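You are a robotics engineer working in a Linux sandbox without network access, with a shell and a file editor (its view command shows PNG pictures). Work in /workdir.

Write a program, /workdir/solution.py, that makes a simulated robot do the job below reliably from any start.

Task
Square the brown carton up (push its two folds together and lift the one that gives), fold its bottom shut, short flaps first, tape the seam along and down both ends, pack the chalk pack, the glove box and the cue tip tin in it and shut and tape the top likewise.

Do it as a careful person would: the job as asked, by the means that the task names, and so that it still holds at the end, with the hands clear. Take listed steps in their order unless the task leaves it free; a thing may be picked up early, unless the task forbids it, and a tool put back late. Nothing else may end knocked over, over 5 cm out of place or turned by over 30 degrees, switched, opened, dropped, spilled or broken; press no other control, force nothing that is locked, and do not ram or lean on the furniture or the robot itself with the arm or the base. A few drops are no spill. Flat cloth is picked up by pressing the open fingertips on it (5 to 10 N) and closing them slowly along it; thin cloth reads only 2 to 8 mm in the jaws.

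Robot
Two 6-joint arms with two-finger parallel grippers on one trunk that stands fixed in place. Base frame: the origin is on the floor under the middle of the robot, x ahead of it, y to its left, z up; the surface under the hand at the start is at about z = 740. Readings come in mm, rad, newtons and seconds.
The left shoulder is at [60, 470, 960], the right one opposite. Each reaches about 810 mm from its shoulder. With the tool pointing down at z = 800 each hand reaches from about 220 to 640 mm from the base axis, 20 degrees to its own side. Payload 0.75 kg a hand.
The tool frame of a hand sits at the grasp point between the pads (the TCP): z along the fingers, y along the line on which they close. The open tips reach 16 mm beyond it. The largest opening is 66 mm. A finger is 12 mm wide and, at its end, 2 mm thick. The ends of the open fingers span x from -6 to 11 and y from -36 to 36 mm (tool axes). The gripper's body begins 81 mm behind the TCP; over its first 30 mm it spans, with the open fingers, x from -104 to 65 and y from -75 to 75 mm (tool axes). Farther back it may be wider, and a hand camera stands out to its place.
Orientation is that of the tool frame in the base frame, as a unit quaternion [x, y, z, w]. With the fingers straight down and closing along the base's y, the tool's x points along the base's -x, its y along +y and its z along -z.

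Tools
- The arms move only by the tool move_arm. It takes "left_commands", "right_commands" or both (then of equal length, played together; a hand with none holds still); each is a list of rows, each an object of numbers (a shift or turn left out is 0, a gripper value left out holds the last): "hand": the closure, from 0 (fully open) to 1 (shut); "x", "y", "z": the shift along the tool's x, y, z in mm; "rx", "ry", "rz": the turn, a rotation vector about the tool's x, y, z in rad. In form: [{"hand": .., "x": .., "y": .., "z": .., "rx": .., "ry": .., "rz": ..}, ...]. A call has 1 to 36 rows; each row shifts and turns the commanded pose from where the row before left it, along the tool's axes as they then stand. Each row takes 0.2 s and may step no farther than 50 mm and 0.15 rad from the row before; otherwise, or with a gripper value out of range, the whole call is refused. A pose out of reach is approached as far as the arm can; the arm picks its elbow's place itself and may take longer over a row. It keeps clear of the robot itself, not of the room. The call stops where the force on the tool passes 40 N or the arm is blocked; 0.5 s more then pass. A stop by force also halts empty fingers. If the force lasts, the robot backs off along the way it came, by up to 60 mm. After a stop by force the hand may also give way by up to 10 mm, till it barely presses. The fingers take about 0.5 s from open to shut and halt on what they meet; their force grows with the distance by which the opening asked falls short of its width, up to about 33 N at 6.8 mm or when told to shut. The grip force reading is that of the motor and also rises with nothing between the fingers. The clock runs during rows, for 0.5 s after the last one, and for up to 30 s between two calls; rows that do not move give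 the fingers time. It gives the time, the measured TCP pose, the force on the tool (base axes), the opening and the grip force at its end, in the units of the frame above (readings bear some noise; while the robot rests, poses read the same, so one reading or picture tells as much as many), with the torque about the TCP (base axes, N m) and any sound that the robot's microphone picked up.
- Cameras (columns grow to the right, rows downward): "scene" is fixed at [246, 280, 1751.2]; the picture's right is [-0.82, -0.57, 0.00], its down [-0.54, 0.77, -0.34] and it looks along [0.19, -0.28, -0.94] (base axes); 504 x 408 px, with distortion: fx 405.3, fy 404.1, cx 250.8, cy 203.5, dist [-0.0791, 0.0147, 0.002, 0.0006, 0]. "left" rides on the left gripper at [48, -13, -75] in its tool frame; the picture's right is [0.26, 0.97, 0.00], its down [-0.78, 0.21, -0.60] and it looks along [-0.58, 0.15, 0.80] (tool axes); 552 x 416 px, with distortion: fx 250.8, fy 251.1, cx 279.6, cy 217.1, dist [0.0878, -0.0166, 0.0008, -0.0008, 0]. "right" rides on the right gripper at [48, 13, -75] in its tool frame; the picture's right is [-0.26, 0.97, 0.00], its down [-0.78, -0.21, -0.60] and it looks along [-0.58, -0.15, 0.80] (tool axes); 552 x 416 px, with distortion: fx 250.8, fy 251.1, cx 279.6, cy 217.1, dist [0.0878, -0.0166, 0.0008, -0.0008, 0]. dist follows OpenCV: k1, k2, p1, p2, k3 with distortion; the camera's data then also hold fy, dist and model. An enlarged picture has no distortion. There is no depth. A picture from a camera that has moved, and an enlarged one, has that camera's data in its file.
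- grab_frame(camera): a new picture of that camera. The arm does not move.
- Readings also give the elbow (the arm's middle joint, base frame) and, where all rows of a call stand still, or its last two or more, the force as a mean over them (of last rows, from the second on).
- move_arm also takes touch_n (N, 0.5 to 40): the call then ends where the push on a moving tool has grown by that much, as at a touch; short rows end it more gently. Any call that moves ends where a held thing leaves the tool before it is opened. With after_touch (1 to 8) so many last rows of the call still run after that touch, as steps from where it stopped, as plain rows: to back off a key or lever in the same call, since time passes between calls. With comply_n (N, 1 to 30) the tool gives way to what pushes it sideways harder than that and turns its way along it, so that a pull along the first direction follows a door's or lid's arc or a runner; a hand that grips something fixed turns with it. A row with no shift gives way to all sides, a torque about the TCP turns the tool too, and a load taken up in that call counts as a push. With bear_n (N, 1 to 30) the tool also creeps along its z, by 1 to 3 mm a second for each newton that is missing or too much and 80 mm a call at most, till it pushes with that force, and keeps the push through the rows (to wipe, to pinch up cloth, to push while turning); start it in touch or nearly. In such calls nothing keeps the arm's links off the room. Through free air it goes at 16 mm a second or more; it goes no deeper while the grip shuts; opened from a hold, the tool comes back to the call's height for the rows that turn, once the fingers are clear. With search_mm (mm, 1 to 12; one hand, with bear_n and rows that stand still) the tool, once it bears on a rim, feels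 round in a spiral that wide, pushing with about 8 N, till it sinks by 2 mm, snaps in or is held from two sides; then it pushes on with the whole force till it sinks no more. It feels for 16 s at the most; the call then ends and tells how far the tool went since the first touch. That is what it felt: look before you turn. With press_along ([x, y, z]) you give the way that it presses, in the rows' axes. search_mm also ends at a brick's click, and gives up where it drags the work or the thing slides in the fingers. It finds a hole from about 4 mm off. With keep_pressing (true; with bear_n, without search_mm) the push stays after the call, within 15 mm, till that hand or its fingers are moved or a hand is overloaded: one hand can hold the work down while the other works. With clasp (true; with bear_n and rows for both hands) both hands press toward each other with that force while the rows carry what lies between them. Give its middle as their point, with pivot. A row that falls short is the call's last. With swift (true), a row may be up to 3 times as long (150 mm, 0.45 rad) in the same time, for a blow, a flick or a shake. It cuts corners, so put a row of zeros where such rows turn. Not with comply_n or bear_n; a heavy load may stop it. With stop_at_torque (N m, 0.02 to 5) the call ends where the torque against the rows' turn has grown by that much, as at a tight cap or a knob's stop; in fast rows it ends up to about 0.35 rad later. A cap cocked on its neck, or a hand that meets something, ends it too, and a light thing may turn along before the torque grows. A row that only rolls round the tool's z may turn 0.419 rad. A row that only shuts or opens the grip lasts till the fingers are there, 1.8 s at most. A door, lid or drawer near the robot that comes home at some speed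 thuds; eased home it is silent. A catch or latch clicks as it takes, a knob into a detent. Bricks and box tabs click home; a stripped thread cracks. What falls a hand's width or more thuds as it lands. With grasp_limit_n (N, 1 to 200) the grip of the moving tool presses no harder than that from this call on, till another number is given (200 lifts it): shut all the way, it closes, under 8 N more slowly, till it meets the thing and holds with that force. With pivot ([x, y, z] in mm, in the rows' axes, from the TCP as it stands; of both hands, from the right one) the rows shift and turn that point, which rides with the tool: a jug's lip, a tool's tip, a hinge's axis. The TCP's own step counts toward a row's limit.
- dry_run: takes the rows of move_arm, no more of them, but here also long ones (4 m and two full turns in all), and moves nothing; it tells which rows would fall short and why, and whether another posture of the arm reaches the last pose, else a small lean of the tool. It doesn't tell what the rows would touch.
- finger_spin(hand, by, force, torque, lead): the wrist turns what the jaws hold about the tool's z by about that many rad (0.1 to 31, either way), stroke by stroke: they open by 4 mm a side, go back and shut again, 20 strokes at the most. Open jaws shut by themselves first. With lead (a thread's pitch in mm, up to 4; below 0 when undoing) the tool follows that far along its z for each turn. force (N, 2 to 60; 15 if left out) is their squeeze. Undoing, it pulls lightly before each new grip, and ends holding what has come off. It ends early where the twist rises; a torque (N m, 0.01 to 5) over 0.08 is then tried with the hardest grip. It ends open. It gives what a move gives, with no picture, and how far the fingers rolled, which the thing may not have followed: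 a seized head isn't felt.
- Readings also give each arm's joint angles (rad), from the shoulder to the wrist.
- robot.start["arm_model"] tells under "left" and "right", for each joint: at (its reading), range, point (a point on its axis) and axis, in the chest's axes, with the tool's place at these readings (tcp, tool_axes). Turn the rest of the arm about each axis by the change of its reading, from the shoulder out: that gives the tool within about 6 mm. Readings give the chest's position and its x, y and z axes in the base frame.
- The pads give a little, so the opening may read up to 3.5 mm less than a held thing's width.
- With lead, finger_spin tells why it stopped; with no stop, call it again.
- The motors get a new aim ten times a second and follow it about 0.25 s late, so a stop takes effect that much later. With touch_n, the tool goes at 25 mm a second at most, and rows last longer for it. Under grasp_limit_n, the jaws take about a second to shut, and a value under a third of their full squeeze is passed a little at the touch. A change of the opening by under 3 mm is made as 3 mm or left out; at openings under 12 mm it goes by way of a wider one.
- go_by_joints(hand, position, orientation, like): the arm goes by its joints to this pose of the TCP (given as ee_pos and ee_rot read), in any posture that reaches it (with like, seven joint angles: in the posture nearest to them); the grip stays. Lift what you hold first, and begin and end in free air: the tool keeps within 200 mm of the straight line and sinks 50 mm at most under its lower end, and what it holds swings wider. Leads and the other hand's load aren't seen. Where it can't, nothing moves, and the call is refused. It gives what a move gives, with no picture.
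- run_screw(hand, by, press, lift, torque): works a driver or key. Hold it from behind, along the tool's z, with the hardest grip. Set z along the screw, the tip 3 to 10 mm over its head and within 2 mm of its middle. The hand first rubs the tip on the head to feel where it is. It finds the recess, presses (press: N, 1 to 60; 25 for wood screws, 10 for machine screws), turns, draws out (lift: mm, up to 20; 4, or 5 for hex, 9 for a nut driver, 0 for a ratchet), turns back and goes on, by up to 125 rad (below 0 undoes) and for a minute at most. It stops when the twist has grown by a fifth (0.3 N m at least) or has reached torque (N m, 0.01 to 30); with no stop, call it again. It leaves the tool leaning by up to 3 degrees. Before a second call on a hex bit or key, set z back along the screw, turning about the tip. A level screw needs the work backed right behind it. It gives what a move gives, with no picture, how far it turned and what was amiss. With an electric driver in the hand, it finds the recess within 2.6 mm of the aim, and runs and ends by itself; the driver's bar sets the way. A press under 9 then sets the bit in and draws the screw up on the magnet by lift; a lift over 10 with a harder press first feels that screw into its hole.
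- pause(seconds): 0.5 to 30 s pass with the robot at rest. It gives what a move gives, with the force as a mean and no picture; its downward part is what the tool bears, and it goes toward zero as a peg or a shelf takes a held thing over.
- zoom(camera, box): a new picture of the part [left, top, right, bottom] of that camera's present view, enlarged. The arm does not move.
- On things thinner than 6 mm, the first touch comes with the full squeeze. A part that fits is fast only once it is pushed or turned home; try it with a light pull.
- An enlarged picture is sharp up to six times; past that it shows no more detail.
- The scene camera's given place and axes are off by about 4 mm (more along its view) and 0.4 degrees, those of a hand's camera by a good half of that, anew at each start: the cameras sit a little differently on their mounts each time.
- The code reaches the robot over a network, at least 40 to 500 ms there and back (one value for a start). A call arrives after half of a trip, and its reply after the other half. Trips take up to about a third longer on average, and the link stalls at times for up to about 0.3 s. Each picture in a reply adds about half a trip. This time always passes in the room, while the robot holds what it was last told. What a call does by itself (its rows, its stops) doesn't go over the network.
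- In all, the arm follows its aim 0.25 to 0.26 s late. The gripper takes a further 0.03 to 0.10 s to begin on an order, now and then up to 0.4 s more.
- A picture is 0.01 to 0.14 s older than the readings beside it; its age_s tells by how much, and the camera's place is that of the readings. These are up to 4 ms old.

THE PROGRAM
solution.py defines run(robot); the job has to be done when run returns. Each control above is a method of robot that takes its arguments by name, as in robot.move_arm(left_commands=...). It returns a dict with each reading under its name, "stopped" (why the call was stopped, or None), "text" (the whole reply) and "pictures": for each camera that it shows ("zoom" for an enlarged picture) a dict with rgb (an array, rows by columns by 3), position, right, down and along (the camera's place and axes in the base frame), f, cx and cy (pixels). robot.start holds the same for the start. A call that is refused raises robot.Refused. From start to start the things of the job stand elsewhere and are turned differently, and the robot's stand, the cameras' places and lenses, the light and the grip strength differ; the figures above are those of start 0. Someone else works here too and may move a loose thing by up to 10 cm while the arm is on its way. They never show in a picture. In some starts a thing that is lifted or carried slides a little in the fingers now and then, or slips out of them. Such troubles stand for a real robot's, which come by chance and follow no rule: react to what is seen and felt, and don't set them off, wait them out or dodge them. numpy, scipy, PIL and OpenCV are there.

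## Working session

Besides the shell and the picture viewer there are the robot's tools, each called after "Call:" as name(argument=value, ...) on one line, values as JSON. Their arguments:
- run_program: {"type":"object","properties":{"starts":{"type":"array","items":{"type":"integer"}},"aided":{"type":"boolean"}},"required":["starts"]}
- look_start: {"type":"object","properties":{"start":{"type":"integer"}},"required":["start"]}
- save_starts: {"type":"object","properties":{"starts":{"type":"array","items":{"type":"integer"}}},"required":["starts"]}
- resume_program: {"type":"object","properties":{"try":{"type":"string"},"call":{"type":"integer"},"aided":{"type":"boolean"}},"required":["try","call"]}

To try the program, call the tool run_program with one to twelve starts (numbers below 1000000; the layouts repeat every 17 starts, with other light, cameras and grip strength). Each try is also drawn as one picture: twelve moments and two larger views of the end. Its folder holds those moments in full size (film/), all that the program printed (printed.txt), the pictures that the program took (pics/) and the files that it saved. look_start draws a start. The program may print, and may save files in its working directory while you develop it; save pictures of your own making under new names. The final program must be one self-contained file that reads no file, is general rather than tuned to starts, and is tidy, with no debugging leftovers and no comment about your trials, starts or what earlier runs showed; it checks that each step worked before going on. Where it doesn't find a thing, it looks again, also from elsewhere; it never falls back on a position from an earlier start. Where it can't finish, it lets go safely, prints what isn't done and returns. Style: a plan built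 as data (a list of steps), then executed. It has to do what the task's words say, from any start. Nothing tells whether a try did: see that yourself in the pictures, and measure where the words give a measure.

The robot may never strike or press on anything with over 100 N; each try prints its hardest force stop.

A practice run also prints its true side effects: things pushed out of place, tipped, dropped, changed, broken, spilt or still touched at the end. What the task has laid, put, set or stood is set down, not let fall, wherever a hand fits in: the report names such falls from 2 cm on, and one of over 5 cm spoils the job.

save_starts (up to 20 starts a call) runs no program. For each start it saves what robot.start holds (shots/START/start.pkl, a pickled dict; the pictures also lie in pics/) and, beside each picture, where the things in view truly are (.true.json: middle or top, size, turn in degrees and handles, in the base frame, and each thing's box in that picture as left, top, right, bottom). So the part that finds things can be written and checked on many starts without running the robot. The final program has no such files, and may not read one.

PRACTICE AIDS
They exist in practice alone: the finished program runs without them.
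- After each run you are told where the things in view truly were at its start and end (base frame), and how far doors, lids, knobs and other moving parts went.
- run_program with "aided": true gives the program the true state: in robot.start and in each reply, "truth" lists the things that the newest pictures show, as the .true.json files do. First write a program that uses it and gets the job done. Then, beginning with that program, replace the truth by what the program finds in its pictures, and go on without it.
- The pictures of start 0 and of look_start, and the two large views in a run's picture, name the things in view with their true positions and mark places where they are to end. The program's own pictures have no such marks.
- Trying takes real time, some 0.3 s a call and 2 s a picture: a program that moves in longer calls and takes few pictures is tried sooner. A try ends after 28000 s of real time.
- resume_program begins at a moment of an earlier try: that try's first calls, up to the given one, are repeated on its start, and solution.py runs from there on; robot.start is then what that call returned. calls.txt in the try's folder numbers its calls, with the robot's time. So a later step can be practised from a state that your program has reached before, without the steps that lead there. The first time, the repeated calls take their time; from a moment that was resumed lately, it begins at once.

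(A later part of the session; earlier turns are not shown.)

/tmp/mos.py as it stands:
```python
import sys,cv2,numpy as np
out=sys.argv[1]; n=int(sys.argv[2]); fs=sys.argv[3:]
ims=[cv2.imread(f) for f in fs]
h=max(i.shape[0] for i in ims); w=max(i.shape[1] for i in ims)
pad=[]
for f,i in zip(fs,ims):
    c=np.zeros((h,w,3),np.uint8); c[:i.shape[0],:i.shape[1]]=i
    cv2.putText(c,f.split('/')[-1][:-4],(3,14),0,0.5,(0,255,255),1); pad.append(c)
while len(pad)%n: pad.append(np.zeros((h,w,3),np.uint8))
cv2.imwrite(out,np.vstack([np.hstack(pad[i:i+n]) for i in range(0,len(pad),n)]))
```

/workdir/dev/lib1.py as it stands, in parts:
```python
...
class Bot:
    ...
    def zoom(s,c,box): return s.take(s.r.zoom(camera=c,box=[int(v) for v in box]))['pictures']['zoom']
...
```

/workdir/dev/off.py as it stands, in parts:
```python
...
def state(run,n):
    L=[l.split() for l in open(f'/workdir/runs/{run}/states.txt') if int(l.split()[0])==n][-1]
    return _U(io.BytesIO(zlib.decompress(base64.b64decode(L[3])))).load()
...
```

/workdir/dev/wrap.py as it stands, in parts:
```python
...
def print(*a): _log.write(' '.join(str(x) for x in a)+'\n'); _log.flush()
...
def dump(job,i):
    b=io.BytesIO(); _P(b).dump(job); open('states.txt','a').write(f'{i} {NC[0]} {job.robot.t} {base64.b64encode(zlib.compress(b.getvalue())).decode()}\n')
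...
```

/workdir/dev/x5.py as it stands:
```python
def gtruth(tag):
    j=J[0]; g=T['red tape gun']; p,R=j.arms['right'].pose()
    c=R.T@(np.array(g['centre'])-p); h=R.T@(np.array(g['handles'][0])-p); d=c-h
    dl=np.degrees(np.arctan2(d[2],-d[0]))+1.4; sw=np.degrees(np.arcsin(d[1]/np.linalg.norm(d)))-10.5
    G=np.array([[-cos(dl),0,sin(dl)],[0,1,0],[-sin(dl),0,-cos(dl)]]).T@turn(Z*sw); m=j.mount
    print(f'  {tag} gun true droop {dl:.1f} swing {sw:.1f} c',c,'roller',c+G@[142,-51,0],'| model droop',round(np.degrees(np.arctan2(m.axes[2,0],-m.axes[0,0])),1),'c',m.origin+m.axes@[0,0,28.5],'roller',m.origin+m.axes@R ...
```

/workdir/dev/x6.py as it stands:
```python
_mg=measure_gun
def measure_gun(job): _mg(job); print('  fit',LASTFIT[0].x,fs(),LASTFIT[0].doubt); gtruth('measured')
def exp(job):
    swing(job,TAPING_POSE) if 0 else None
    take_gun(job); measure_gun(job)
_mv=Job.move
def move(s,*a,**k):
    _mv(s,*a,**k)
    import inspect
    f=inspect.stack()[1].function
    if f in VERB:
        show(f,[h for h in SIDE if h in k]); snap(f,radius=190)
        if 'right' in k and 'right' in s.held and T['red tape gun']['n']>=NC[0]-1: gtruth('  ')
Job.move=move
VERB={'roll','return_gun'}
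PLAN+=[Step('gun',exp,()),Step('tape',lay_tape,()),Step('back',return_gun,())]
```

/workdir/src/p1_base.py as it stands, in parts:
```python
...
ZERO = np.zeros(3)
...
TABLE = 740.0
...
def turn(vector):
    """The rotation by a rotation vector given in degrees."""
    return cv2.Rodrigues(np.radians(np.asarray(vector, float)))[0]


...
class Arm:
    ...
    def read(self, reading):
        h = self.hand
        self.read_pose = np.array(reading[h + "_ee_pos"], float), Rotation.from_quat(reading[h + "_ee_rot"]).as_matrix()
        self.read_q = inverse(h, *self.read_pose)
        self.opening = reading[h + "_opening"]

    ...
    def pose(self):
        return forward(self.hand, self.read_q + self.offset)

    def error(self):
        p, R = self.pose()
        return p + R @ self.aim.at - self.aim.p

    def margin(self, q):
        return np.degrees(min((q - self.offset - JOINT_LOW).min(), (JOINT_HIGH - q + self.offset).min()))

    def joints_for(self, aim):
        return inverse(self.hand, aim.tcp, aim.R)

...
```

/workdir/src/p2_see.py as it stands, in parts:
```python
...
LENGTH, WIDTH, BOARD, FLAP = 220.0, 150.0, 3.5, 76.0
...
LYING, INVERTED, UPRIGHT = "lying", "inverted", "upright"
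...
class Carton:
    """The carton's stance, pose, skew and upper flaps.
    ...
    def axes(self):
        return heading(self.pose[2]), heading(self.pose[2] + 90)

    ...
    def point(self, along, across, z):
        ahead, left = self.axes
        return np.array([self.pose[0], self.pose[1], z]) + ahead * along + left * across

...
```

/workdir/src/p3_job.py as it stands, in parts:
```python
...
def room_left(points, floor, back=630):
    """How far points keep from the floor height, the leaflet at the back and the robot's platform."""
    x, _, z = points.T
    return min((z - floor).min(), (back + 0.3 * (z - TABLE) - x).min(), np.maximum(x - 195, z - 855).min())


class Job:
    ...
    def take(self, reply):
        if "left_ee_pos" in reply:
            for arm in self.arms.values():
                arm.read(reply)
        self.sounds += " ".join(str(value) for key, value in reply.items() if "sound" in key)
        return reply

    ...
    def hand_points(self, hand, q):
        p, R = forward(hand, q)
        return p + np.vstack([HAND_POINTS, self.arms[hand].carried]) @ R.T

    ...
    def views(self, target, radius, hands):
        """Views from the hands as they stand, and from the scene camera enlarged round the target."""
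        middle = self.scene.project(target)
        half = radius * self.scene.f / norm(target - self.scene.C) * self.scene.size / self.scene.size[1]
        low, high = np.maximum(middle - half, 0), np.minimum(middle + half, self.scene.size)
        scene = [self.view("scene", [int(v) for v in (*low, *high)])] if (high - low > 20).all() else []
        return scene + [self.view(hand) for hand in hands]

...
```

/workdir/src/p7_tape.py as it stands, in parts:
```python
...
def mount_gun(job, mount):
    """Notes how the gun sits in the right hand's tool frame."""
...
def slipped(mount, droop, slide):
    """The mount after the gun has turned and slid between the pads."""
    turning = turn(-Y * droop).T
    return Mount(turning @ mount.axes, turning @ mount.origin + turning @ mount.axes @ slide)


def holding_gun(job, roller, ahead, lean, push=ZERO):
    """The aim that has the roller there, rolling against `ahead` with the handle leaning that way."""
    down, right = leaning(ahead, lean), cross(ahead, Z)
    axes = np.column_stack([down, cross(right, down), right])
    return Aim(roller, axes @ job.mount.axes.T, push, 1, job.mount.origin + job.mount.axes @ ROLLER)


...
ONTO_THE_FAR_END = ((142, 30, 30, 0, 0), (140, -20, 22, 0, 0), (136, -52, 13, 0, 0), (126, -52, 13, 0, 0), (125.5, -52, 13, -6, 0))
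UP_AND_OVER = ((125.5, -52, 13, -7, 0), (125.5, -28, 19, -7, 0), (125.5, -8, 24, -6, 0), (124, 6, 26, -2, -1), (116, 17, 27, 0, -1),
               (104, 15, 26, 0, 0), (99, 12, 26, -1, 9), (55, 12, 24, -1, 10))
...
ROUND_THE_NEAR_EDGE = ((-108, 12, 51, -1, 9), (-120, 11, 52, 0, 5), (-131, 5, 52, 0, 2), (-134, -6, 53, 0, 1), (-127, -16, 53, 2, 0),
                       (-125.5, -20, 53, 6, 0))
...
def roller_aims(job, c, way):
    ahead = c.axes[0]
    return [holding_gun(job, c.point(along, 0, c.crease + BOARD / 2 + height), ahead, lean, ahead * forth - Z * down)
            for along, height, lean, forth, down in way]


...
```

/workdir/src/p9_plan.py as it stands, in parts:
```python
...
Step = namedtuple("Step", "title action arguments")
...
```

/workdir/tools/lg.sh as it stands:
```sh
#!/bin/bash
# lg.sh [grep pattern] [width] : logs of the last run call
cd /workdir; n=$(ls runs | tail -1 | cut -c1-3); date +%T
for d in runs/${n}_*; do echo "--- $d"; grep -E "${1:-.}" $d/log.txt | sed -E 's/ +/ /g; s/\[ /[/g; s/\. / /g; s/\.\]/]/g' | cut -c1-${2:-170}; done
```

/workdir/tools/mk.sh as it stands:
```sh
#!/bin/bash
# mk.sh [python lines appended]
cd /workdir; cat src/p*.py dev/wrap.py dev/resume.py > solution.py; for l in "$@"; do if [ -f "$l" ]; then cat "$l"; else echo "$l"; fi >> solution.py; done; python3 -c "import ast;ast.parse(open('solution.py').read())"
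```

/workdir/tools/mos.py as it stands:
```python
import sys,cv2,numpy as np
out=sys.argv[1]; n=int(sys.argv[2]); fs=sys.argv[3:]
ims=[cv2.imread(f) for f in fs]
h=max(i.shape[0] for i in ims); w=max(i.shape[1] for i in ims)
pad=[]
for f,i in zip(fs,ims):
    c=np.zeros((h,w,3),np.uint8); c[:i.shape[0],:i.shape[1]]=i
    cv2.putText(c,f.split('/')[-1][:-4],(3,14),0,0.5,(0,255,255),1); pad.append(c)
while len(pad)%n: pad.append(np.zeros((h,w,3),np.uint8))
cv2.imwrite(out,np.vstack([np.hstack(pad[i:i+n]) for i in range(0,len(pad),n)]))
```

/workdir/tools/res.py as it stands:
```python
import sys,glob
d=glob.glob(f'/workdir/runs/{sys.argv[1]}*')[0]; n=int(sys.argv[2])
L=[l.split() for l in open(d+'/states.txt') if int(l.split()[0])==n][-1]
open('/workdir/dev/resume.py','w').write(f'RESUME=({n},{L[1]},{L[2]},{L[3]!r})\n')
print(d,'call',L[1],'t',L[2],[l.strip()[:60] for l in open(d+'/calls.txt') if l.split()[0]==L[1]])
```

```bash
cd /workdir && cat > dev/t17.py <<'E'
exec(open('dev/off.py').read())
job=state('040_start14',8); A=job.arms; m0=job.mount
for dr in (-8,0,4):
  mount_gun(job,slipped(m0,dr,ZERO)); print('droop',36.7+dr)
  for stance in (INVERTED,UPRIGHT):
    for tp in ((383,-87,20),(400,-87,20),(400,-87,30),(400,-60,30),(410,-110,30),(410,-110,40),(410,-60,10)):
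        c=Carton(stance,np.array(tp,float)); out=[]
        for lean in (53,58,63,68):
            qs=[A['right'].joints_for(a) for a in roller_aims(job,c,[(-134,5,lean,0,0),(-125,-62,lean,0,0)])]
            pts=np.vstack([job.hand_points('right',q) for q in qs])
            out.append((round(min(A['right'].margin(q) for q in qs)),round(room_left(pts,TABLE))))
        qf=[A['right'].joints_for(a) for a in roller_aims(job,c,ONTO_THE_FAR_END+UP_AND_OVER)]
        print(stance,tp,out,np.degrees(qs[1]).round(),'far',round(min(A['right'].margin(q) for q in qf)),round(room_left(np.vstack([job.hand_points('right',q) for q in qf]),TABLE)))
E
python3 dev/t17.py
```

```text
droop 28.700000000000003
inverted (383, -87, 20) [(17, 63), (13, 63), (10, 60), (7, 42)] [ 73. -16. 171. 168.  56. -64.] far 25 106
inverted (400, -87, 20) [(19, 80), (15, 76), (11, 60), (8, 42)] [ 64. -14. 170. 158.  57. -60.] far 14 89
inverted (400, -87, 30) [(21, 81), (17, 76), (12, 60), (9, 42)] [ 27. -13. 169. 108.  71. -46.] far -10 110
inverted (400, -60, 30) [(24, 81), (19, 76), (15, 60), (11, 42)] [ 38. -11. 166. 118.  67. -48.] far -10 107
inverted (410, -110, 30) [(21, 86), (17, 76), (13, 60), (9, 42)] [ 14. -13. 168.  96.  77. -44.] far -10 99
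inverted (410, -110, 40) [(30, 95), (26, 78), (23, 60), (20, 42)] [ -3.  -3. 157.  72.  88. -45.] far -10 104
inverted (410, -60, 10) [(-3, 82), (-1, 76), (6, 60), (10, 42)] [  86.   -2.  156. -164.   55.  -76.] far 22 73
upright (383, -87, 20) [(12, 12), (9, 4), (8, -13), (3, -31)] [ 73.  24. 170. 170.  94. -72.] far 26 41
upright (400, -87, 20) [(14, 21), (11, 4), (9, -13), (6, -31)] [ 64.  23. 169. 161.  92. -73.] far 22 41
upright (400, -87, 30) [(17, 21), (13, 4), (10, -13), (7, -31)] [ 27.  23. 168. 115.  85. -79.] far 1 41
upright (400, -60, 30) [(19, 21), (16, 4), (13, -13), (9, -31)] [ 38.  22. 166. 125.  84. -75.] far -10 39
upright (410, -110, 30) [(17, 21), (13, 4), (11, -13), (7, -31)] [ 14.  22. 168. 103.  83. -80.] far 5 41
upright (410, -110, 40) [(26, 23), (24, 17), (21, 3), (18, -16)] [ -3.  21. 157.  74.  81. -67.] far -10 37
upright (410, -60, 10) [(-4, 12), (-2, 2), (3, -13), (7, -31)] [  86.   21.  156. -167.   77.  -70.] far 25 41
droop 36.7
inverted (383, -87, 20) [(1, 63), (-5, 63), (2, 64), (8, 47)] [  87.  -20.  170. -165.   49.  -79.] far 21 106
inverted (400, -87, 20) [(7, 80), (1, 80), (-2, 66), (-2, 47)] [  78.  -19.  169. -177.   48.  -73.] far 9 89
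inverted (400, -87, 30) [(20, 81), (15, 80), (10, 66), (6, 47)] [ 36. -23. 172. 120.  59. -44.] far -10 109
inverted (400, -60, 30) [(23, 81), (18, 80), (13, 66), (9, 47)] [ 47. -18. 169. 133.  56. -49.] far -10 105
inverted (410, -110, 30) [(20, 90), (14, 84), (10, 66), (5, 47)] [ 20. -24. 172. 105.  67. -40.] far -10 102
inverted (410, -110, 40) [(27, 99), (23, 84), (19, 66), (15, 47)] [ -4. -11. 162.  76.  84. -42.] far -10 102
inverted (410, -60, 10) [(5, 82), (14, 80), (22, 66), (24, 47)] [  93.   -3.  153. -145.   52.  -88.] far 16 73
upright (383, -87, 20) [(11, 23), (-5, 10), (-1, -8), (6, -27)] [  87.   19.  170. -168.   87.  -69.] far 28 41
upright (400, -87, 20) [(13, 23), (8, 10), (-4, -8), (-3, -27)] [  78.   19.  170. -177.   86.  -71.] far 23 41
upright (400, -87, 30) [(14, 28), (10, 10), (6, -8), (3, -27)] [ 36.  20. 173. 132.  86. -81.] far 1 41
upright (400, -60, 30) [(17, 28), (13, 10), (10, -8), (7, -27)] [ 47.  18. 169. 142.  84. -76.] far -10 39
upright (410, -110, 30) [(13, 28), (9, 10), (6, -8), (3, -27)] [ 20.  20. 173. 116.  83. -83.] far 5 41
upright (410, -110, 40) [(22, 28), (19, 10), (16, 2), (14, -13)] [ -4.  17. 163.  81.  78. -71.] far -10 37
upright (410, -60, 10) [(10, 23), (15, 10), (20, -8), (23, -27)] [  93.   18.  154. -151.   71.  -75.] far 26 41
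droop 40.7
inverted (383, -87, 20) [(0, 63), (2, 63), (11, 64), (9, 49)] [  94.  -20.  169. -150.   48.  -87.] far 18 106
inverted (400, -87, 20) [(2, 80), (-6, 80), (4, 68), (9, 49)] [  85.  -20.  168. -162.   46.  -82.] far 5 89
inverted (400, -87, 30) [(20, 81), (14, 80), (9, 68), (4, 49)] [ 42. -28. 173. 128.  52. -44.] far -10 108
inverted (400, -60, 30) [(22, 81), (17, 80), (12, 68), (8, 49)] [ 53. -22. 170. 142.  49. -52.] far -10 103
inverted (410, -110, 30) [(19, 90), (14, 84), (9, 68), (4, 49)] [ 25. -29. 174. 110.  60. -37.] far -10 103
inverted (410, -110, 40) [(26, 99), (21, 87), (17, 68), (13, 49)] [ -4. -15. 164.  78.  81. -41.] far -10 102
inverted (410, -60, 10) [(11, 82), (18, 80), (26, 68), (26, 49)] [  97.   -3.  152. -135.   52.  -94.] far 12 73
upright (383, -87, 20) [(-2, 28), (2, 13), (8, -5), (8, -25)] [  94.   16.  170. -158.   82.  -70.] far 28 41
upright (400, -87, 20) [(7, 28), (-2, 13), (1, -5), (8, -25)] [  85.   16.  170. -167.   82.  -70.] far 24 41
upright (400, -87, 30) [(12, 31), (8, 13), (5, -5), (2, -25)] [ 42.  19. 175. 142.  87. -80.] far 0 41
upright (400, -60, 30) [(16, 31), (12, 13), (8, -5), (6, -25)] [ 53.  16. 171. 152.  83. -75.] far -10 38
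upright (410, -110, 30) [(12, 31), (7, 13), (4, -5), (2, -25)] [ 25.  19. 175. 125.  85. -84.] far 5 41
upright (410, -110, 40) [(20, 31), (16, 13), (14, -3), (12, -11)] [ -4.  15. 165.  84.  76. -73.] far -10 37
upright (410, -60, 10) [(18, 28), (25, 13), (25, -5), (25, -25)] [  97.   17.  152. -143.   68.  -78.] far 26 41
```

```bash
cd /workdir && sed -i 's/if "sound" in key)/if key == "heard")/' src/p3_job.py && python3 - <<'E'
s=open('src/p3_job.py').read()
s=s.replace('''self.sounds += " ".join(str(value) for key, value in reply.items() if key == "heard")''','''self.sounds += f" {reply.get('heard') or ''}"''')
open('src/p3_job.py','w').write(s)
E
cat > dev/x7.py <<'E'
VERB=set()
_roll=roll
DOWN_AND_CUT = ((-125.5, -20, 55, 8, 0), (-125.5, -35, 55, 8, 0), (-125.5, -50, 55, 8, 0), (-125.5, -62, 55, 8, 0), (-125.5, -60, 44, 5, 0),(-128, -60, 37, 5, 0), (-131, -58, 30, 4, 0))
def roll(job,c,way,holder=None,step=6):
    if way not in (ROUND_THE_NEAR_EDGE,DOWN_AND_CUT): return _roll(job,c,way,holder,step)
    for w in way:
        _roll(job,c,[w],holder,step); a=job.arms['right']; e=a.error()
        print(w,'err',np.array([e@c.axes[0],e@c.axes[1],e[2]]),'F',job.robot.last['right_ft_force'],'rot',np.degrees(Rotation.from_matrix(a.pose()[1]@a.aim.R.T).as_rotvec())@np.array([*c.axes,Z]).T,np.degrees(a.q).round())
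        job.views(c.point(-120,0,c.crease-10),75,()); 
        g=T['red tape gun']; 
        if g['n']>=NC[0]-1: gtruth('')
LAST=8
E
python3 tools/res.py 040_start14 8; tools/mk.sh dev/x5.py dev/x6.py dev/x7.py
```

```text
/workdir/runs/040_start14 call 212 t 328.3 ['212 328.5 s grab_frame']
```

Call:
resume_program(try="040_start14", call=212, aided=true)

```text
start 14: the program ran to its end; ended at 389 s after 38 calls; force stops 0; side effects: tape gun is still touched; picture: runs/041_start14/film.png
truly, at the start (base frame, mm): brown carton middle [351.0, -79.0, 742.0], turned -67.0 degrees; chalk pack middle [354.0, 232.0, 753.0], turned -168.0 degrees; brown carton inside top [310.0, -96.0, 818.0], turned -67.0 degrees; glove box middle [481.0, 130.0, 756.0], turned 114.0 degrees; cue tip tin middle [527.0, -5.0, 752.0], turned 6.0 degrees; brown carton front bottom flap middle [269.0, -113.0, 742.0], turned to 0.0 degrees (shut 90.0, open 0.0); brown carton left bottom flap middle [260.0, -79.0, 748.0], turned to 0.0 degrees (shut 90.0, open 0.0); brown carton left wall middle [338.0, -47.0, 748.0], turned to 2.0 degrees (shut 90.0, open 0.0); brown carton back wall middle [409.0, -218.0, 751.0], turned to 178.0 degrees (shut 90.0, open 0.0); brown carton back bottom flap middle [327.0, -252.0, 751.0], turned to 0.0 degrees (shut 90.0, open 0.0); brown carton left top flap middle [416.0, -14.0, 748.0], turned to 0.0 degrees (shut 90.0, open 0.0); brown carton front top flap middle [434.0, -45.0, 742.0], turned to 0.0 degrees (shut 90.0, open 0.0); brown carton right bottom flap middle [344.0, -283.0, 744.0], turned to -0.0 degrees (shut 90.0, open 0.0); brown carton right wall middle [423.0, -250.0, 744.0], turned to 2.0 degrees (shut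 90.0, open 0.0); brown carton back top flap middle [491.0, -184.0, 751.0], turned to 0.0 degrees (shut 90.0, open 0.0); brown carton right top flap middle [501.0, -218.0, 744.0], turned to -0.0 degrees (shut 90.0, open 0.0)
truly, at the end (base frame, mm): brown carton middle [406.0, -159.0, 866.0], turned 21.0 degrees; chalk pack middle [354.0, 232.0, 753.0], turned -168.0 degrees; brown carton inside top [379.0, -88.0, 911.0], turned 21.0 degrees; glove box middle [494.0, 218.0, 756.0], turned 120.0 degrees; red tape gun middle [203.0, -166.0, 1111.0], turned 21.0 degrees; brown carton back bottom flap middle [371.0, -49.0, 917.0], turned to 90.3 degrees (shut 90.0, open 0.0); brown carton right bottom flap middle [450.0, -58.0, 913.0], turned to 90.1 degrees (shut 90.0, open 0.0); brown carton front bottom flap middle [392.0, -124.0, 917.0], turned to 90.3 degrees (shut 90.0, open 0.0); brown carton back wall middle [357.0, -14.0, 866.0], turned to 92.6 degrees (shut 90.0, open 0.0); brown carton left bottom flap middle [313.0, -115.0, 913.0], turned to 90.0 degrees (shut 90.0, open 0.0); brown carton left wall middle [277.0, -127.0, 866.0], turned to 87.4 degrees (shut 90.0, open 0.0); brown carton back top flap middle [357.0, -15.0, 778.0], turned to 2.0 degrees (shut 90.0, open 0.0); brown carton front top flap middle [406.0, -159.0, 778.0], turned to 1.0 degrees (shut 90.0, open 0.0); brown carton left top flap middle [277.0, -127.0, 782.0], turned to -0.0 degrees (shut 90.0, open 0.0); leaflet middle [736.0, -53.0, 873.0], turned -91.0 degrees
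truly, parts that move: brown carton front bottom flap turns from 90 (shut) to 0 (open) degrees: 0 at the start, 0 to 90.3 on the way, 90.3 at the end; brown carton left bottom flap turns from 90 (shut) to 0 (open) degrees: 0 at the start, 0 to 90 on the way, 90 at the end; brown carton left wall turns from 90 (shut) to 0 (open) degrees: 2 at the start, 2 to 87.4 on the way, 87.4 at the end; brown carton back wall turns from 90 (shut) to 0 (open) degrees: 178 at the start, 92.6 to 178 on the way, 92.6 at the end; brown carton back bottom flap turns from 90 (shut) to 0 (open) degrees: 0 at the start, 0 to 90.3 on the way, 90.3 at the end; brown carton left top flap turns from 90 (shut) to 0 (open) degrees: 0 at the start, 0 to 0 on the way, -0 at the end; brown carton front top flap turns from 90 (shut) to 0 (open) degrees: 0 at the start, -1.3 to 2.3 on the way, 1 at the end; brown carton right bottom flap turns from 90 (shut) to 0 (open) degrees: -0 at the start, -0 to 90.1 on the way, 90.1 at the end
```

```bash
cd /workdir && tools/lg.sh . 170 | sed 's/| model.*roller/| m/; s/bB=90 fB=90 lB=90 rB=90//; s/bW=93 lW=87 rW=87//'; cd runs/$(ls runs | tail -1)/pics; python3 /workdir/tools/mos.py /tmp/m1.png 4 $(ls *zoom.png | tail -12)
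```

```text
15:13:47
--- runs/041_start14
== 8 tape t=328 #213
 carton #216 [378.6 -93.9 19.9 92.4 50.5 84 51.3 99 ] n157 s0.98 d0.8 err [-1.2 2 -0.1] bB=53 fB=53 lB=89 rB=89 bW=93 lW=87
 SOUND heard 347.4 rip, rip, rip
 SOUND heard 360.6 rip, rip, rip
 SOUND heard 366.9 rip
(-108, 12, 51, -1, 9) err [-4.4 -0.1 -3.1] F [3.7, 2.4, 2.3] rot [1.7 1.3 -0.5] [62 -41 147 72 17 46]
 gun true droop 36.7 swing 3.4 c [-39.8 22.6 15.5] roller [-155.9 -19.8 102 ] | m [-152.1 -24.9 101.6] op 22.3
(-120, 11, 52, 0, 5) err [-5 -1 -8.3] F [2.1, 4.2, -1.1] rot [0.9 1.7 -0.4] [67 -43 150 68 13 51]
 gun true droop 36.5 swing 0.3 c [-41.2 21.4 16.3] roller [-155.5 -28.9 101 ] | m [-152.1 -24.9 101.6] op 22.0
(-131, 5, 52, 0, 2) err [-0.5 -2.4 -2.2] F [2.1, 4.4, -0.6] rot [0.4 0.1 -0.2] [70 -45 151 62 9 58]
 gun true droop 36.4 swing 0.5 c [-40 21.6 15.8] roller [-154.7 -28 100.2] | m [-152.1 -24.9 101.6] op 22.0
(-134, -6, 53, 0, 1) err [2.5 -4.4 -0.2] F [1.3, -0.2, -2.3] rot [0 -0.5 -0.2] [73 -44 154 84 6 36]
 gun true droop 36.3 swing 0.3 c [-41.2 21.3 15.5] roller [-155.9 -28.9 99.7] | m [-152.1 -24.9 101.6] op 22.0
(-127, -16, 53, 2, 0) err [6 -4.8 2 ] F [-0.6, -0.2, -1.2] rot [-0.5 -1.5 -0 ] [70 -42 155 108 9 10]
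 gun true droop 36.4 swing -0.2 c [-41.7 18.9 17 ] roller [-155.8 -32.6 101.1] | m [-152.1 -24.9 101.6] op 22.0
(-125.5, -20, 53, 6, 0) err [8.2 -6.2 3.4] F [-3.5, -1.2, -0.1] rot [-1.1 -2.2 0.2] [70 -41 156 115 10 4]
 gun true droop 35.3 swing -2.2 c [-42.9 16.6 16.5] roller [-157.1 -39.8 97.3] | m [-152.1 -24.9 101.6] op 22.3
(-125.5, -20, 55, 8, 0) err [10 -6.9 5.1] F [-3.8, -1.7, 0.6] rot [-1.8 -2.9 0.4] [69 -40 157 130 11 -14]
 gun true droop 33.7 swing -6.3 c [-45 12.6 16.1] roller [-157.7 -53.7 91.3] | m [-146.9 -29.9 97.7] op 23.4
(-125.5, -35, 55, 8, 0) err [12.8 -9.6 6.3] F [-2.0, -1.1, -0.2] rot [-1.7 -3.1 -0 ] [69 -37 159 144 15 -28]
 gun true droop 33.0 swing -7.8 c [-45.7 11.7 15.7] roller [-158 -58 88.5] | m [-146.9 -29.9 97.7] op 23.8
(-125.5, -50, 55, 8, 0) err [14.6 -9.7 7.8] F [-2.8, 0.1, 0.3] rot [-1.6 -3.5 -0.1] [69 -34 161 153 19 -37]
 gun true droop 33.0 swing -8.1 c [-45.7 11.6 15.4] roller [-157.5 -58.8 88.1] | m [-146.9 -29.9 97.7] op 23.8
(-125.5, -62, 55, 8, 0) err [14.7 -9.7 8.1] F [-1.5, -1.7, 1.3] rot [-1.4 -3.3 -0.1] [69 -31 162 157 23 -42]
 gun true droop 33.1 swing -8.1 c [-44.9 11.7 15.3] roller [-156.6 -58.9 88.1] | m [-146.9 -29.9 97.7] op 23.8
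(-125.5, -60, 44, 5, 0) err [9.5 -5.7 3.9] F [-5.6, -4.4, -4.6] rot [-1 -2.5 0.6] [57 -31 153 100 23 19]
 gun true droop 33.1 swing -8.7 c [-45.5 12.2 14.7] roller [-156.7 -59.7 87 ] | m [-146.9 -29.9 97.7] op 23.8
(-128, -60, 37, 5, 0) err [6.4 0.5 4.4] F [-8.7, -3.2, -3.1] rot [-0.4 -2.4 1.3] [52 -29 147 82 30 40]
 gun true droop 33.2 swing -8.0 c [-45.2 12.8 14.6] roller [-157 -57.3 87.9] | m [-146.9 -29.9 97.7] op 23.8
(-131, -58, 30, 4, 0) err [4.3 3.7 4.1] F [-10.1, -4.5, -0.6] rot [0.2 -2 1.7] [47 -25 140 72 37 54]
 gun true droop 32.9 swing -8.1 c [-44 13.1 14.2] roller [-156 -57.5 86.8] | m [-146.9 -29.9 97.7] op 23.8
== end t=389 #250
```

View /tmp/m1.png

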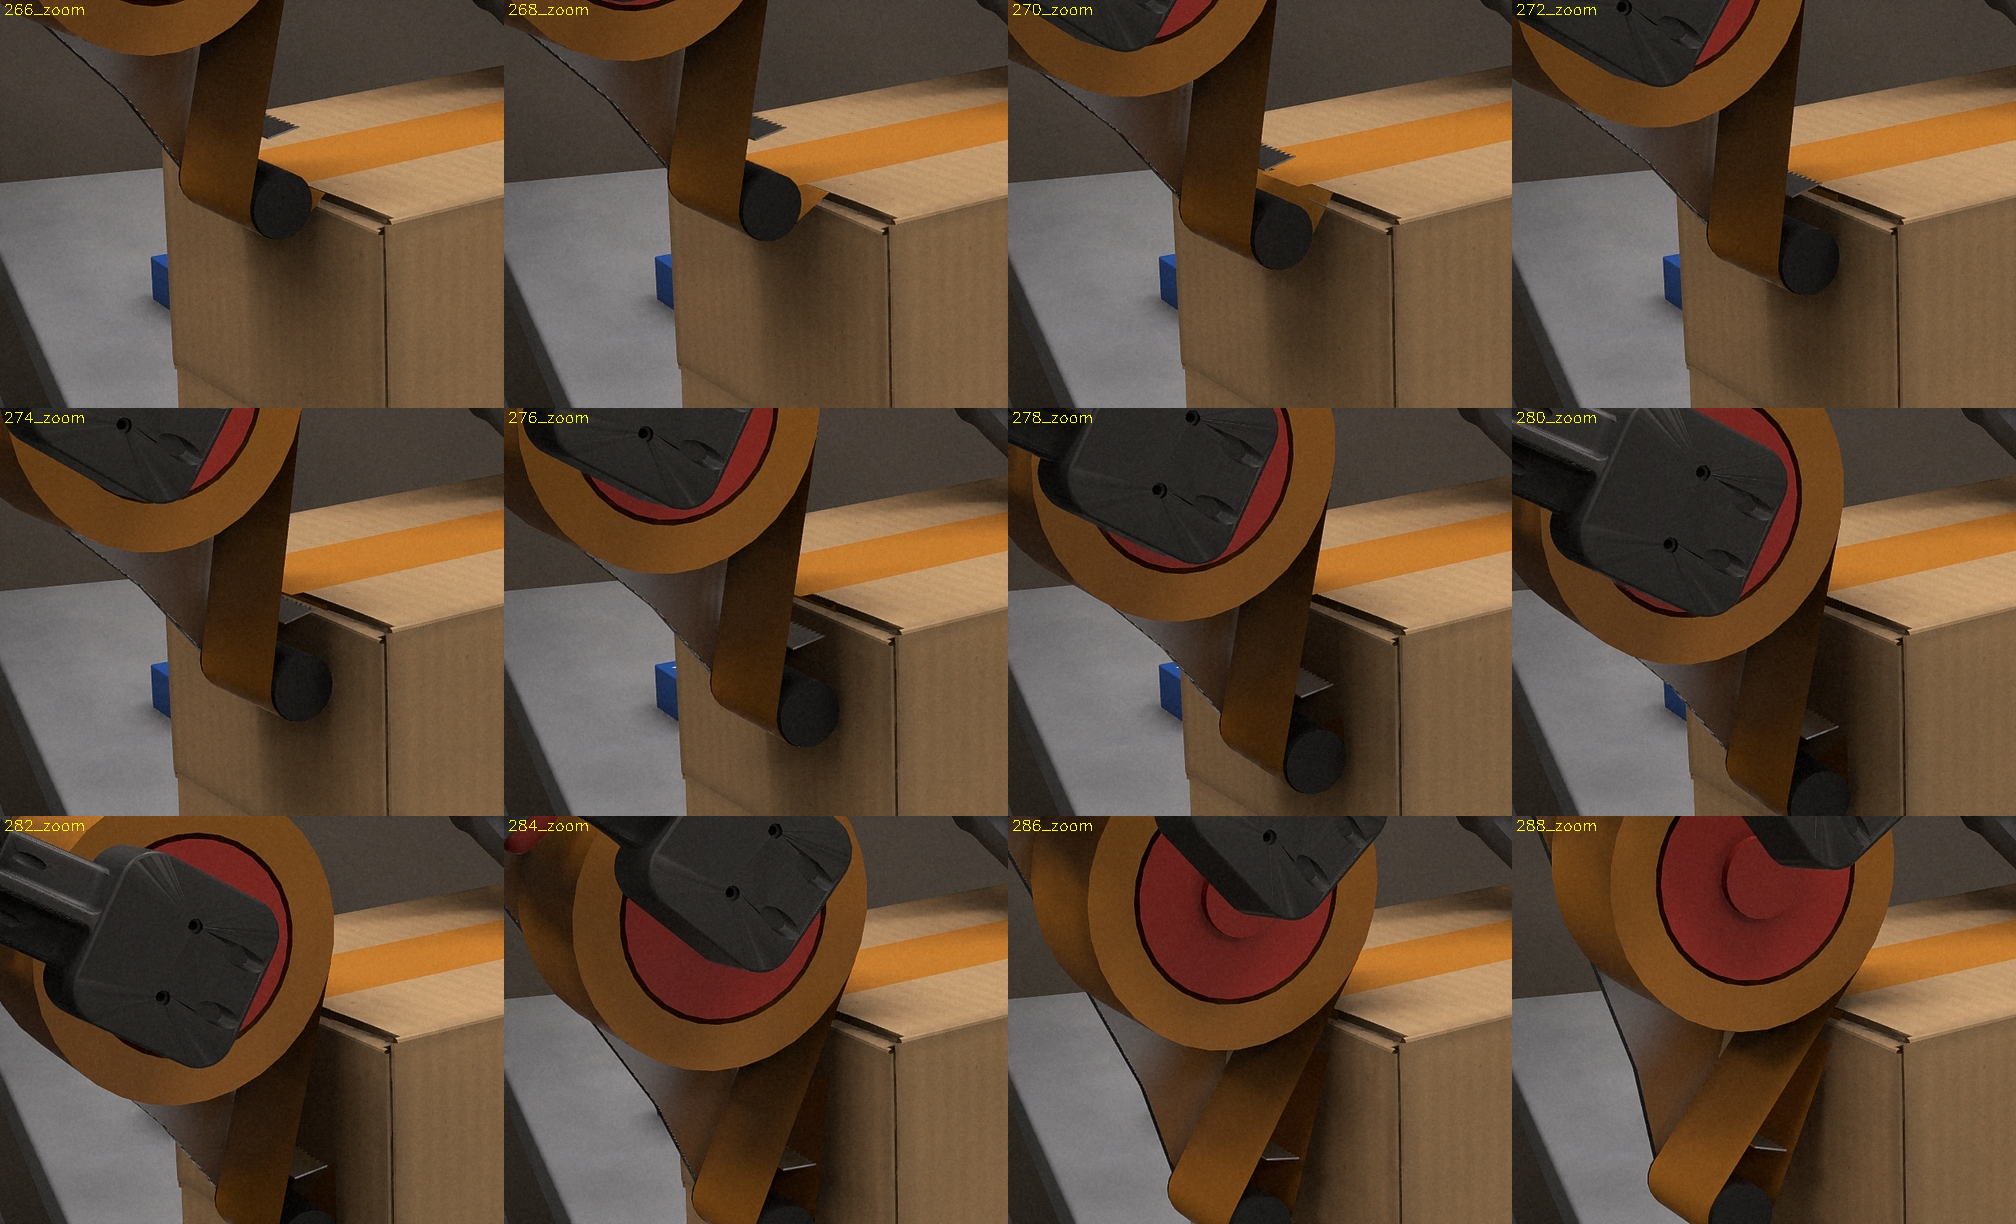

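```bash
cd /workdir && cat > dev/x7.py <<'E'
VERB=set()
_roll=roll
def steps(job,c,way,holder=steadier,pic=True):
    for w in way:
        _roll(job,c,[w],holder,6); a=job.arms['right']; e=a.error()
        print(w,'err',np.array([e@c.axes[0],e@c.axes[1],e[2]]),'F',job.robot.last['right_ft_force'],'rot',np.degrees(Rotation.from_matrix(a.pose()[1]@a.aim.R.T).as_rotvec())@np.array([*c.axes,Z]).T,np.degrees(a.q).round())
        if pic:
            job.views(c.point(-120,0,c.crease-25),80,()); 
            if T['red tape gun']['n']>=NC[0]-1: gtruth('')
def roll(job,c,way,holder=None,step=6):
    if way is not ROUND_THE_NEAR_EDGE: return _roll(job,c,way,holder,step)
    _roll(job,c,[(-100,12,51,-1,9)],holder); dump(job,20); EXP(job); raise SystemError
def EXP(job):
    c=job.carton
    _roll(job,c,((-108, 12, 51, -1, 9), (-120, 11, 52, 0, 5), (-131, 5, 52, 0, 2), (-134, -6, 52, 0, 1),(-134,-30,52,0,0),(-134,-35,60,0,0)),steadier)
    steps(job,c,((-134,-35,68,0,0),(-125.5,-35,68,5,0),(-125.5,-50,68,6,0),(-125.5,-62,68,6,0),(-125.5,-62,50,5,0),(-128,-60,38,4,0),(-131,-58,30,4,0),(-150,-50,35,0,0)))
PLAN=PLAN[:9]+[Step('',None,())]*11+[Step('exp',lambda job:EXP(job),())]
E
python3 tools/res.py 040_start14 8; tools/mk.sh dev/x5.py dev/x6.py dev/x7.py
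```

```text
/workdir/runs/040_start14 call 212 t 328.3 ['212 328.5 s grab_frame']
```

Call:
resume_program(try="040_start14", call=212, aided=true)

```text
start 14: the program ran to its end; ended at 366 s after 11 calls; force stops 0; side effects: carton back bottom is still touched; carton front bottom is still touched; tape gun is still touched; picture: runs/042_start14/film.png
truly, at the start (base frame, mm): brown carton middle [351.0, -79.0, 742.0], turned -67.0 degrees; chalk pack middle [354.0, 232.0, 753.0], turned -168.0 degrees; brown carton inside top [310.0, -96.0, 818.0], turned -67.0 degrees; glove box middle [481.0, 130.0, 756.0], turned 114.0 degrees; cue tip tin middle [527.0, -5.0, 752.0], turned 6.0 degrees; brown carton front bottom flap middle [269.0, -113.0, 742.0], turned to 0.0 degrees (shut 90.0, open 0.0); brown carton left bottom flap middle [260.0, -79.0, 748.0], turned to 0.0 degrees (shut 90.0, open 0.0); brown carton left wall middle [338.0, -47.0, 748.0], turned to 2.0 degrees (shut 90.0, open 0.0); brown carton back wall middle [409.0, -218.0, 751.0], turned to 178.0 degrees (shut 90.0, open 0.0); brown carton back bottom flap middle [327.0, -252.0, 751.0], turned to 0.0 degrees (shut 90.0, open 0.0); brown carton left top flap middle [416.0, -14.0, 748.0], turned to 0.0 degrees (shut 90.0, open 0.0); brown carton front top flap middle [434.0, -45.0, 742.0], turned to 0.0 degrees (shut 90.0, open 0.0); brown carton right bottom flap middle [344.0, -283.0, 744.0], turned to -0.0 degrees (shut 90.0, open 0.0); brown carton right wall middle [423.0, -250.0, 744.0], turned to 2.0 degrees (shut 90.0, open 0.0); brown carton back top flap middle [491.0, -184.0, 751.0], turned to 0.0 degrees (shut 90.0, open 0.0); brown carton right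 top flap middle [501.0, -218.0, 744.0], turned to -0.0 degrees (shut 90.0, open 0.0)
truly, at the end (base frame, mm): brown carton middle [405.0, -164.0, 866.0], turned 20.0 degrees; chalk pack middle [354.0, 232.0, 753.0], turned -168.0 degrees; brown carton inside top [378.0, -91.0, 911.0], turned 20.0 degrees; glove box middle [494.0, 218.0, 756.0], turned 120.0 degrees; brown carton right bottom flap middle [450.0, -64.0, 913.0], turned to 90.0 degrees (shut 90.0, open 0.0); brown carton back bottom flap middle [372.0, -53.0, 917.0], turned to 90.2 degrees (shut 90.0, open 0.0); red tape gun middle [213.0, -162.0, 1057.0], turned 19.0 degrees; brown carton front bottom flap middle [392.0, -128.0, 917.0], turned to 90.3 degrees (shut 90.0, open 0.0); brown carton back wall middle [359.0, -17.0, 866.0], turned to 92.6 degrees (shut 90.0, open 0.0); brown carton left bottom flap middle [313.0, -117.0, 913.0], turned to 90.0 degrees (shut 90.0, open 0.0); brown carton left wall middle [276.0, -128.0, 866.0], turned to 87.4 degrees (shut 90.0, open 0.0); brown carton front top flap middle [405.0, -164.0, 778.0], turned to -0.1 degrees (shut 90.0, open 0.0); brown carton left top flap middle [276.0, -128.0, 781.0], turned to -0.0 degrees (shut 90.0, open 0.0); leaflet middle [736.0, -53.0, 873.0], turned -91.0 degrees
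truly, parts that move: brown carton front bottom flap turns from 90 (shut) to 0 (open) degrees: 0 at the start, 0 to 90.3 on the way, 90.3 at the end; brown carton left bottom flap turns from 90 (shut) to 0 (open) degrees: 0 at the start, 0 to 90 on the way, 90 at the end; brown carton left wall turns from 90 (shut) to 0 (open) degrees: 2 at the start, 2 to 87.4 on the way, 87.4 at the end; brown carton back wall turns from 90 (shut) to 0 (open) degrees: 178 at the start, 92.6 to 178 on the way, 92.6 at the end; brown carton back bottom flap turns from 90 (shut) to 0 (open) degrees: 0 at the start, 0 to 90.3 on the way, 90.2 at the end; brown carton left top flap turns from 90 (shut) to 0 (open) degrees: 0 at the start, 0 to 0 on the way, -0 at the end; brown carton front top flap turns from 90 (shut) to 0 (open) degrees: 0 at the start, -0.8 to 0.8 on the way, -0.1 at the end; brown carton right bottom flap turns from 90 (shut) to 0 (open) degrees: -0 at the start, -0 to 90 on the way, 90 at the end
```

```bash
cd /workdir && tools/lg.sh "SOUND|err|gun|Setb" 170 | sed 's/| model.*//; s/bB=90 fB=90 lB=90 rB=90//; s/bW=93 lW=87 rW=87//'; cd runs/$(ls runs | tail -1)/pics; python3 /workdir/tools/mos.py /tmp/m1.png 4 $(ls *zoom.png | tail -8); python3 -c "
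import cv2; i=cv2.imread('/tmp/m1.png'); cv2.imwrite('/tmp/m1.png',cv2.resize((255*(i/255.)**0.7).astype('uint8'),None,fx=.75,fy=.75,interpolation=3))"
```

```text
15:16:33
--- runs/042_start14
 carton #216 [378.7 -93.6 19.9 92.4 50.4 83.9 51.5 99 ] n159 s0.98 d0.8 err [-1.1 2.3 -0.1] bB=53 fB=53 lB=89 rB=89 bW=93 lW=87
 SOUND heard 347.4 rip, rip, rip
 SOUND heard 354.8 rip
 SOUND heard 360.6 rip, rip, rip
 SOUND heard 366.4 rip
 raise Setback(f"a move was stopped: {stopped}")
<run_path>.Setback: a move was stopped: the right arm cannot reach [122 -179 1008]
```

View /tmp/m1.png

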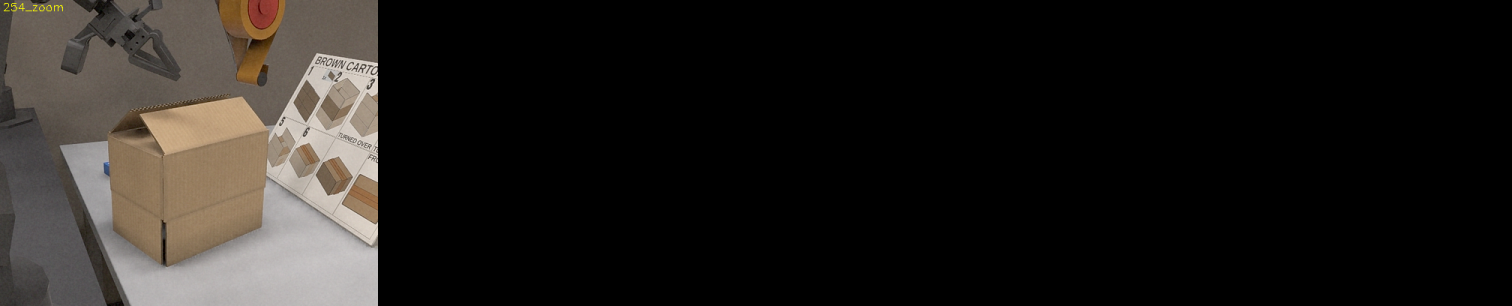

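```bash
cd /workdir && cat > dev/t18.py <<'E'
exec(open('dev/off.py').read())
job=state('042_start14',20); A=job.arms; c=job.carton
def ra(w,roll):
    a=roller_aims(job,c,[w])[0]; return replace(a,R=turn(c.axes[0]*roll)@a.R)
for roll in (-20,-10,0,10,20):
    print(roll,[np.degrees(A['right'].joints_for(ra((-128,z,l,0,0),roll)))[2:5].round().tolist() for l,z in ((52,5),(60,5),(68,5),(60,-60),(68,-60))])
E
python3 dev/t18.py; grep -n "2[12][0-9] " runs/042_start14/calls.txt | tail -5; cut -c1-20 runs/042_start14/states.txt
```

```text
-20 [[136.0, -23.0, 25.0], [144.0, -51.0, 22.0], [151.0, -82.0, 24.0], [152.0, -101.0, 17.0], [159.0, -123.0, 29.0]]
-10 [[144.0, -6.0, 14.0], [151.0, -70.0, 12.0], [158.0, -110.0, 22.0], [160.0, -144.0, 19.0], [165.0, -145.0, 37.0]]
0 [[151.0, 67.0, 10.0], [158.0, -156.0, 7.0], [165.0, -142.0, 26.0], [167.0, -174.0, 30.0], [172.0, -160.0, 53.0]]
10 [[159.0, 106.0, 25.0], [165.0, 158.0, 20.0], [171.0, -163.0, 38.0], [174.0, 170.0, 50.0], [177.0, -170.0, 79.0]]
20 [[166.0, 116.0, 46.0], [172.0, 149.0, 41.0], [177.0, -175.0, 60.0], [178.0, 160.0, 82.0], [178.0, -175.0, 115.0]]
219:219 347.4 s move_arm
220:220 354.8 s move_arm
221:221 360.6 s move_arm
222:222 364.6 s move_arm
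223:223 366.4 s move_arm
8 213 328.5 eJy9WQtY
20 223 366.4 eJy9WQl
```

```bash
cd /workdir && cat >> dev/x7.py <<'E'
def roller_aims(job,c,way):
    ahead=c.axes[0]; out=[]
    for along,height,lean,forth,down,*r in way:
        a=holding_gun(job, c.point(along, 0, c.crease + BOARD / 2 + height), ahead, lean, ahead * forth - Z * down)
        out.append(replace(a,R=turn(ahead*(r[0] if r else 0))@a.R))
    return out
def EXP(job):
    c=job.carton
    _roll(job,c,((-108, 12, 51, -1, 9), (-120, 11, 50, 0, 5), (-131, 5, 48, 0, 2), (-136, 0, 44, 0, 0),(-136,0,44,0,0,-20),(-136,-10,66,0,0,-20)),steadier)
    steps(job,c,((-134,-20,68,0,0,-20),(-125.5,-20,68,6,0,-20),(-125.5,-40,68,6,0,-20),(-125.5,-62,68,6,0,-20),(-125.5,-62,50,5,0,-20),(-128,-60,38,4,0,-20),(-131,-58,30,4,0,-20),(-150,-50,35,0,0,-20)))
LAST=20
E
cat > tools/tp.sh <<'E'
cd /workdir; tools/lg.sh "SOUND|err|gun|Setb" 170 | sed 's/| model.*//; s/ c \[.* op/ op/; s/bB=90 fB=90 lB=90 rB=90//; s/bW=93 lW=87 rW=87//'; cd runs/$(ls runs | tail -1)/pics; python3 /workdir/tools/mos.py /tmp/m1.png 4 $(ls *zoom.png | tail -${1:-8}); python3 -c "
import cv2; i=cv2.imread('/tmp/m1.png'); cv2.imwrite('/tmp/m1.png',cv2.resize((255*(i/255.)**0.7).astype('uint8'),None,fx=.75,fy=.75,interpolation=3))"
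E
chmod +x tools/tp.sh; python3 tools/res.py 042_start14 20; tools/mk.sh dev/x5.py dev/x6.py dev/x7.py
```

```text
/workdir/runs/042_start14 call 223 t 366.4 ['223 366.4 s move_arm']
```

Call:
resume_program(try="042_start14", call=223, aided=true)

```text
start 14: the program ran to its end; ended at 367 s after 1 calls; force stops 0; side effects: carton back bottom is still touched; carton front bottom is still touched; tape gun is still touched; picture: runs/043_start14/film.png
truly, at the start (base frame, mm): brown carton middle [351.0, -79.0, 742.0], turned -67.0 degrees; chalk pack middle [354.0, 232.0, 753.0], turned -168.0 degrees; brown carton inside top [310.0, -96.0, 818.0], turned -67.0 degrees; glove box middle [481.0, 130.0, 756.0], turned 114.0 degrees; cue tip tin middle [527.0, -5.0, 752.0], turned 6.0 degrees; brown carton front bottom flap middle [269.0, -113.0, 742.0], turned to 0.0 degrees (shut 90.0, open 0.0); brown carton left bottom flap middle [260.0, -79.0, 748.0], turned to 0.0 degrees (shut 90.0, open 0.0); brown carton left wall middle [338.0, -47.0, 748.0], turned to 2.0 degrees (shut 90.0, open 0.0); brown carton back wall middle [409.0, -218.0, 751.0], turned to 178.0 degrees (shut 90.0, open 0.0); brown carton back bottom flap middle [327.0, -252.0, 751.0], turned to 0.0 degrees (shut 90.0, open 0.0); brown carton left top flap middle [416.0, -14.0, 748.0], turned to 0.0 degrees (shut 90.0, open 0.0); brown carton front top flap middle [434.0, -45.0, 742.0], turned to 0.0 degrees (shut 90.0, open 0.0); brown carton right bottom flap middle [344.0, -283.0, 744.0], turned to -0.0 degrees (shut 90.0, open 0.0); brown carton right wall middle [423.0, -250.0, 744.0], turned to 2.0 degrees (shut 90.0, open 0.0); brown carton back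 top flap middle [491.0, -184.0, 751.0], turned to 0.0 degrees (shut 90.0, open 0.0); brown carton right top flap middle [501.0, -218.0, 744.0], turned to -0.0 degrees (shut 90.0, open 0.0)
truly, at the end (base frame, mm): brown carton middle [405.0, -164.0, 866.0], turned 20.0 degrees; chalk pack middle [354.0, 232.0, 753.0], turned -168.0 degrees; brown carton inside top [379.0, -91.0, 911.0], turned 20.0 degrees; brown carton back bottom flap middle [372.0, -53.0, 917.0], turned to 90.2 degrees (shut 90.0, open 0.0); red tape gun middle [213.0, -162.0, 1057.0], turned 19.0 degrees; brown carton front bottom flap middle [392.0, -128.0, 917.0], turned to 90.3 degrees (shut 90.0, open 0.0); brown carton left bottom flap middle [313.0, -117.0, 913.0], turned to 90.0 degrees (shut 90.0, open 0.0); brown carton left wall middle [276.0, -128.0, 866.0], turned to 87.4 degrees (shut 90.0, open 0.0); brown carton front top flap middle [405.0, -164.0, 778.0], turned to -0.1 degrees (shut 90.0, open 0.0); brown carton left top flap middle [276.0, -128.0, 781.0], turned to -0.0 degrees (shut 90.0, open 0.0); leaflet middle [736.0, -53.0, 873.0], turned -91.0 degrees
truly, parts that move: brown carton front bottom flap turns from 90 (shut) to 0 (open) degrees: 0 at the start, 0 to 90.3 on the way, 90.3 at the end; brown carton left bottom flap turns from 90 (shut) to 0 (open) degrees: 0 at the start, 0 to 90 on the way, 90 at the end; brown carton left wall turns from 90 (shut) to 0 (open) degrees: 2 at the start, 2 to 87.4 on the way, 87.4 at the end; brown carton back wall turns from 90 (shut) to 0 (open) degrees: 178 at the start, 92.6 to 178 on the way, 92.6 at the end; brown carton back bottom flap turns from 90 (shut) to 0 (open) degrees: 0 at the start, 0 to 90.3 on the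 way, 90.2 at the end; brown carton left top flap turns from 90 (shut) to 0 (open) degrees: 0 at the start, 0 to 0 on the way, -0 at the end; brown carton front top flap turns from 90 (shut) to 0 (open) degrees: 0 at the start, -0.8 to 0.8 on the way, -0.1 at the end; brown carton right bottom flap turns from 90 (shut) to 0 (open) degrees: -0 at the start, -0 to -0 on the way, -0 at the end
```

```bash
/workdir/tools/tp.sh
```

```text
15:19:16
--- runs/043_start14
 raise Setback(f"a move was stopped: {stopped}")
<run_path>.Setback: a move was stopped: the right arm cannot reach [97 -150 1009]ls: cannot access '*zoom.png': No such file or directory
Traceback (most recent call last):
  File "/workdir/tools/mos.py", line 4, in <module>
    h=max(i.shape[0] for i in ims); w=max(i.shape[1] for i in ims)
ValueError: max() iterable argument is empty
```

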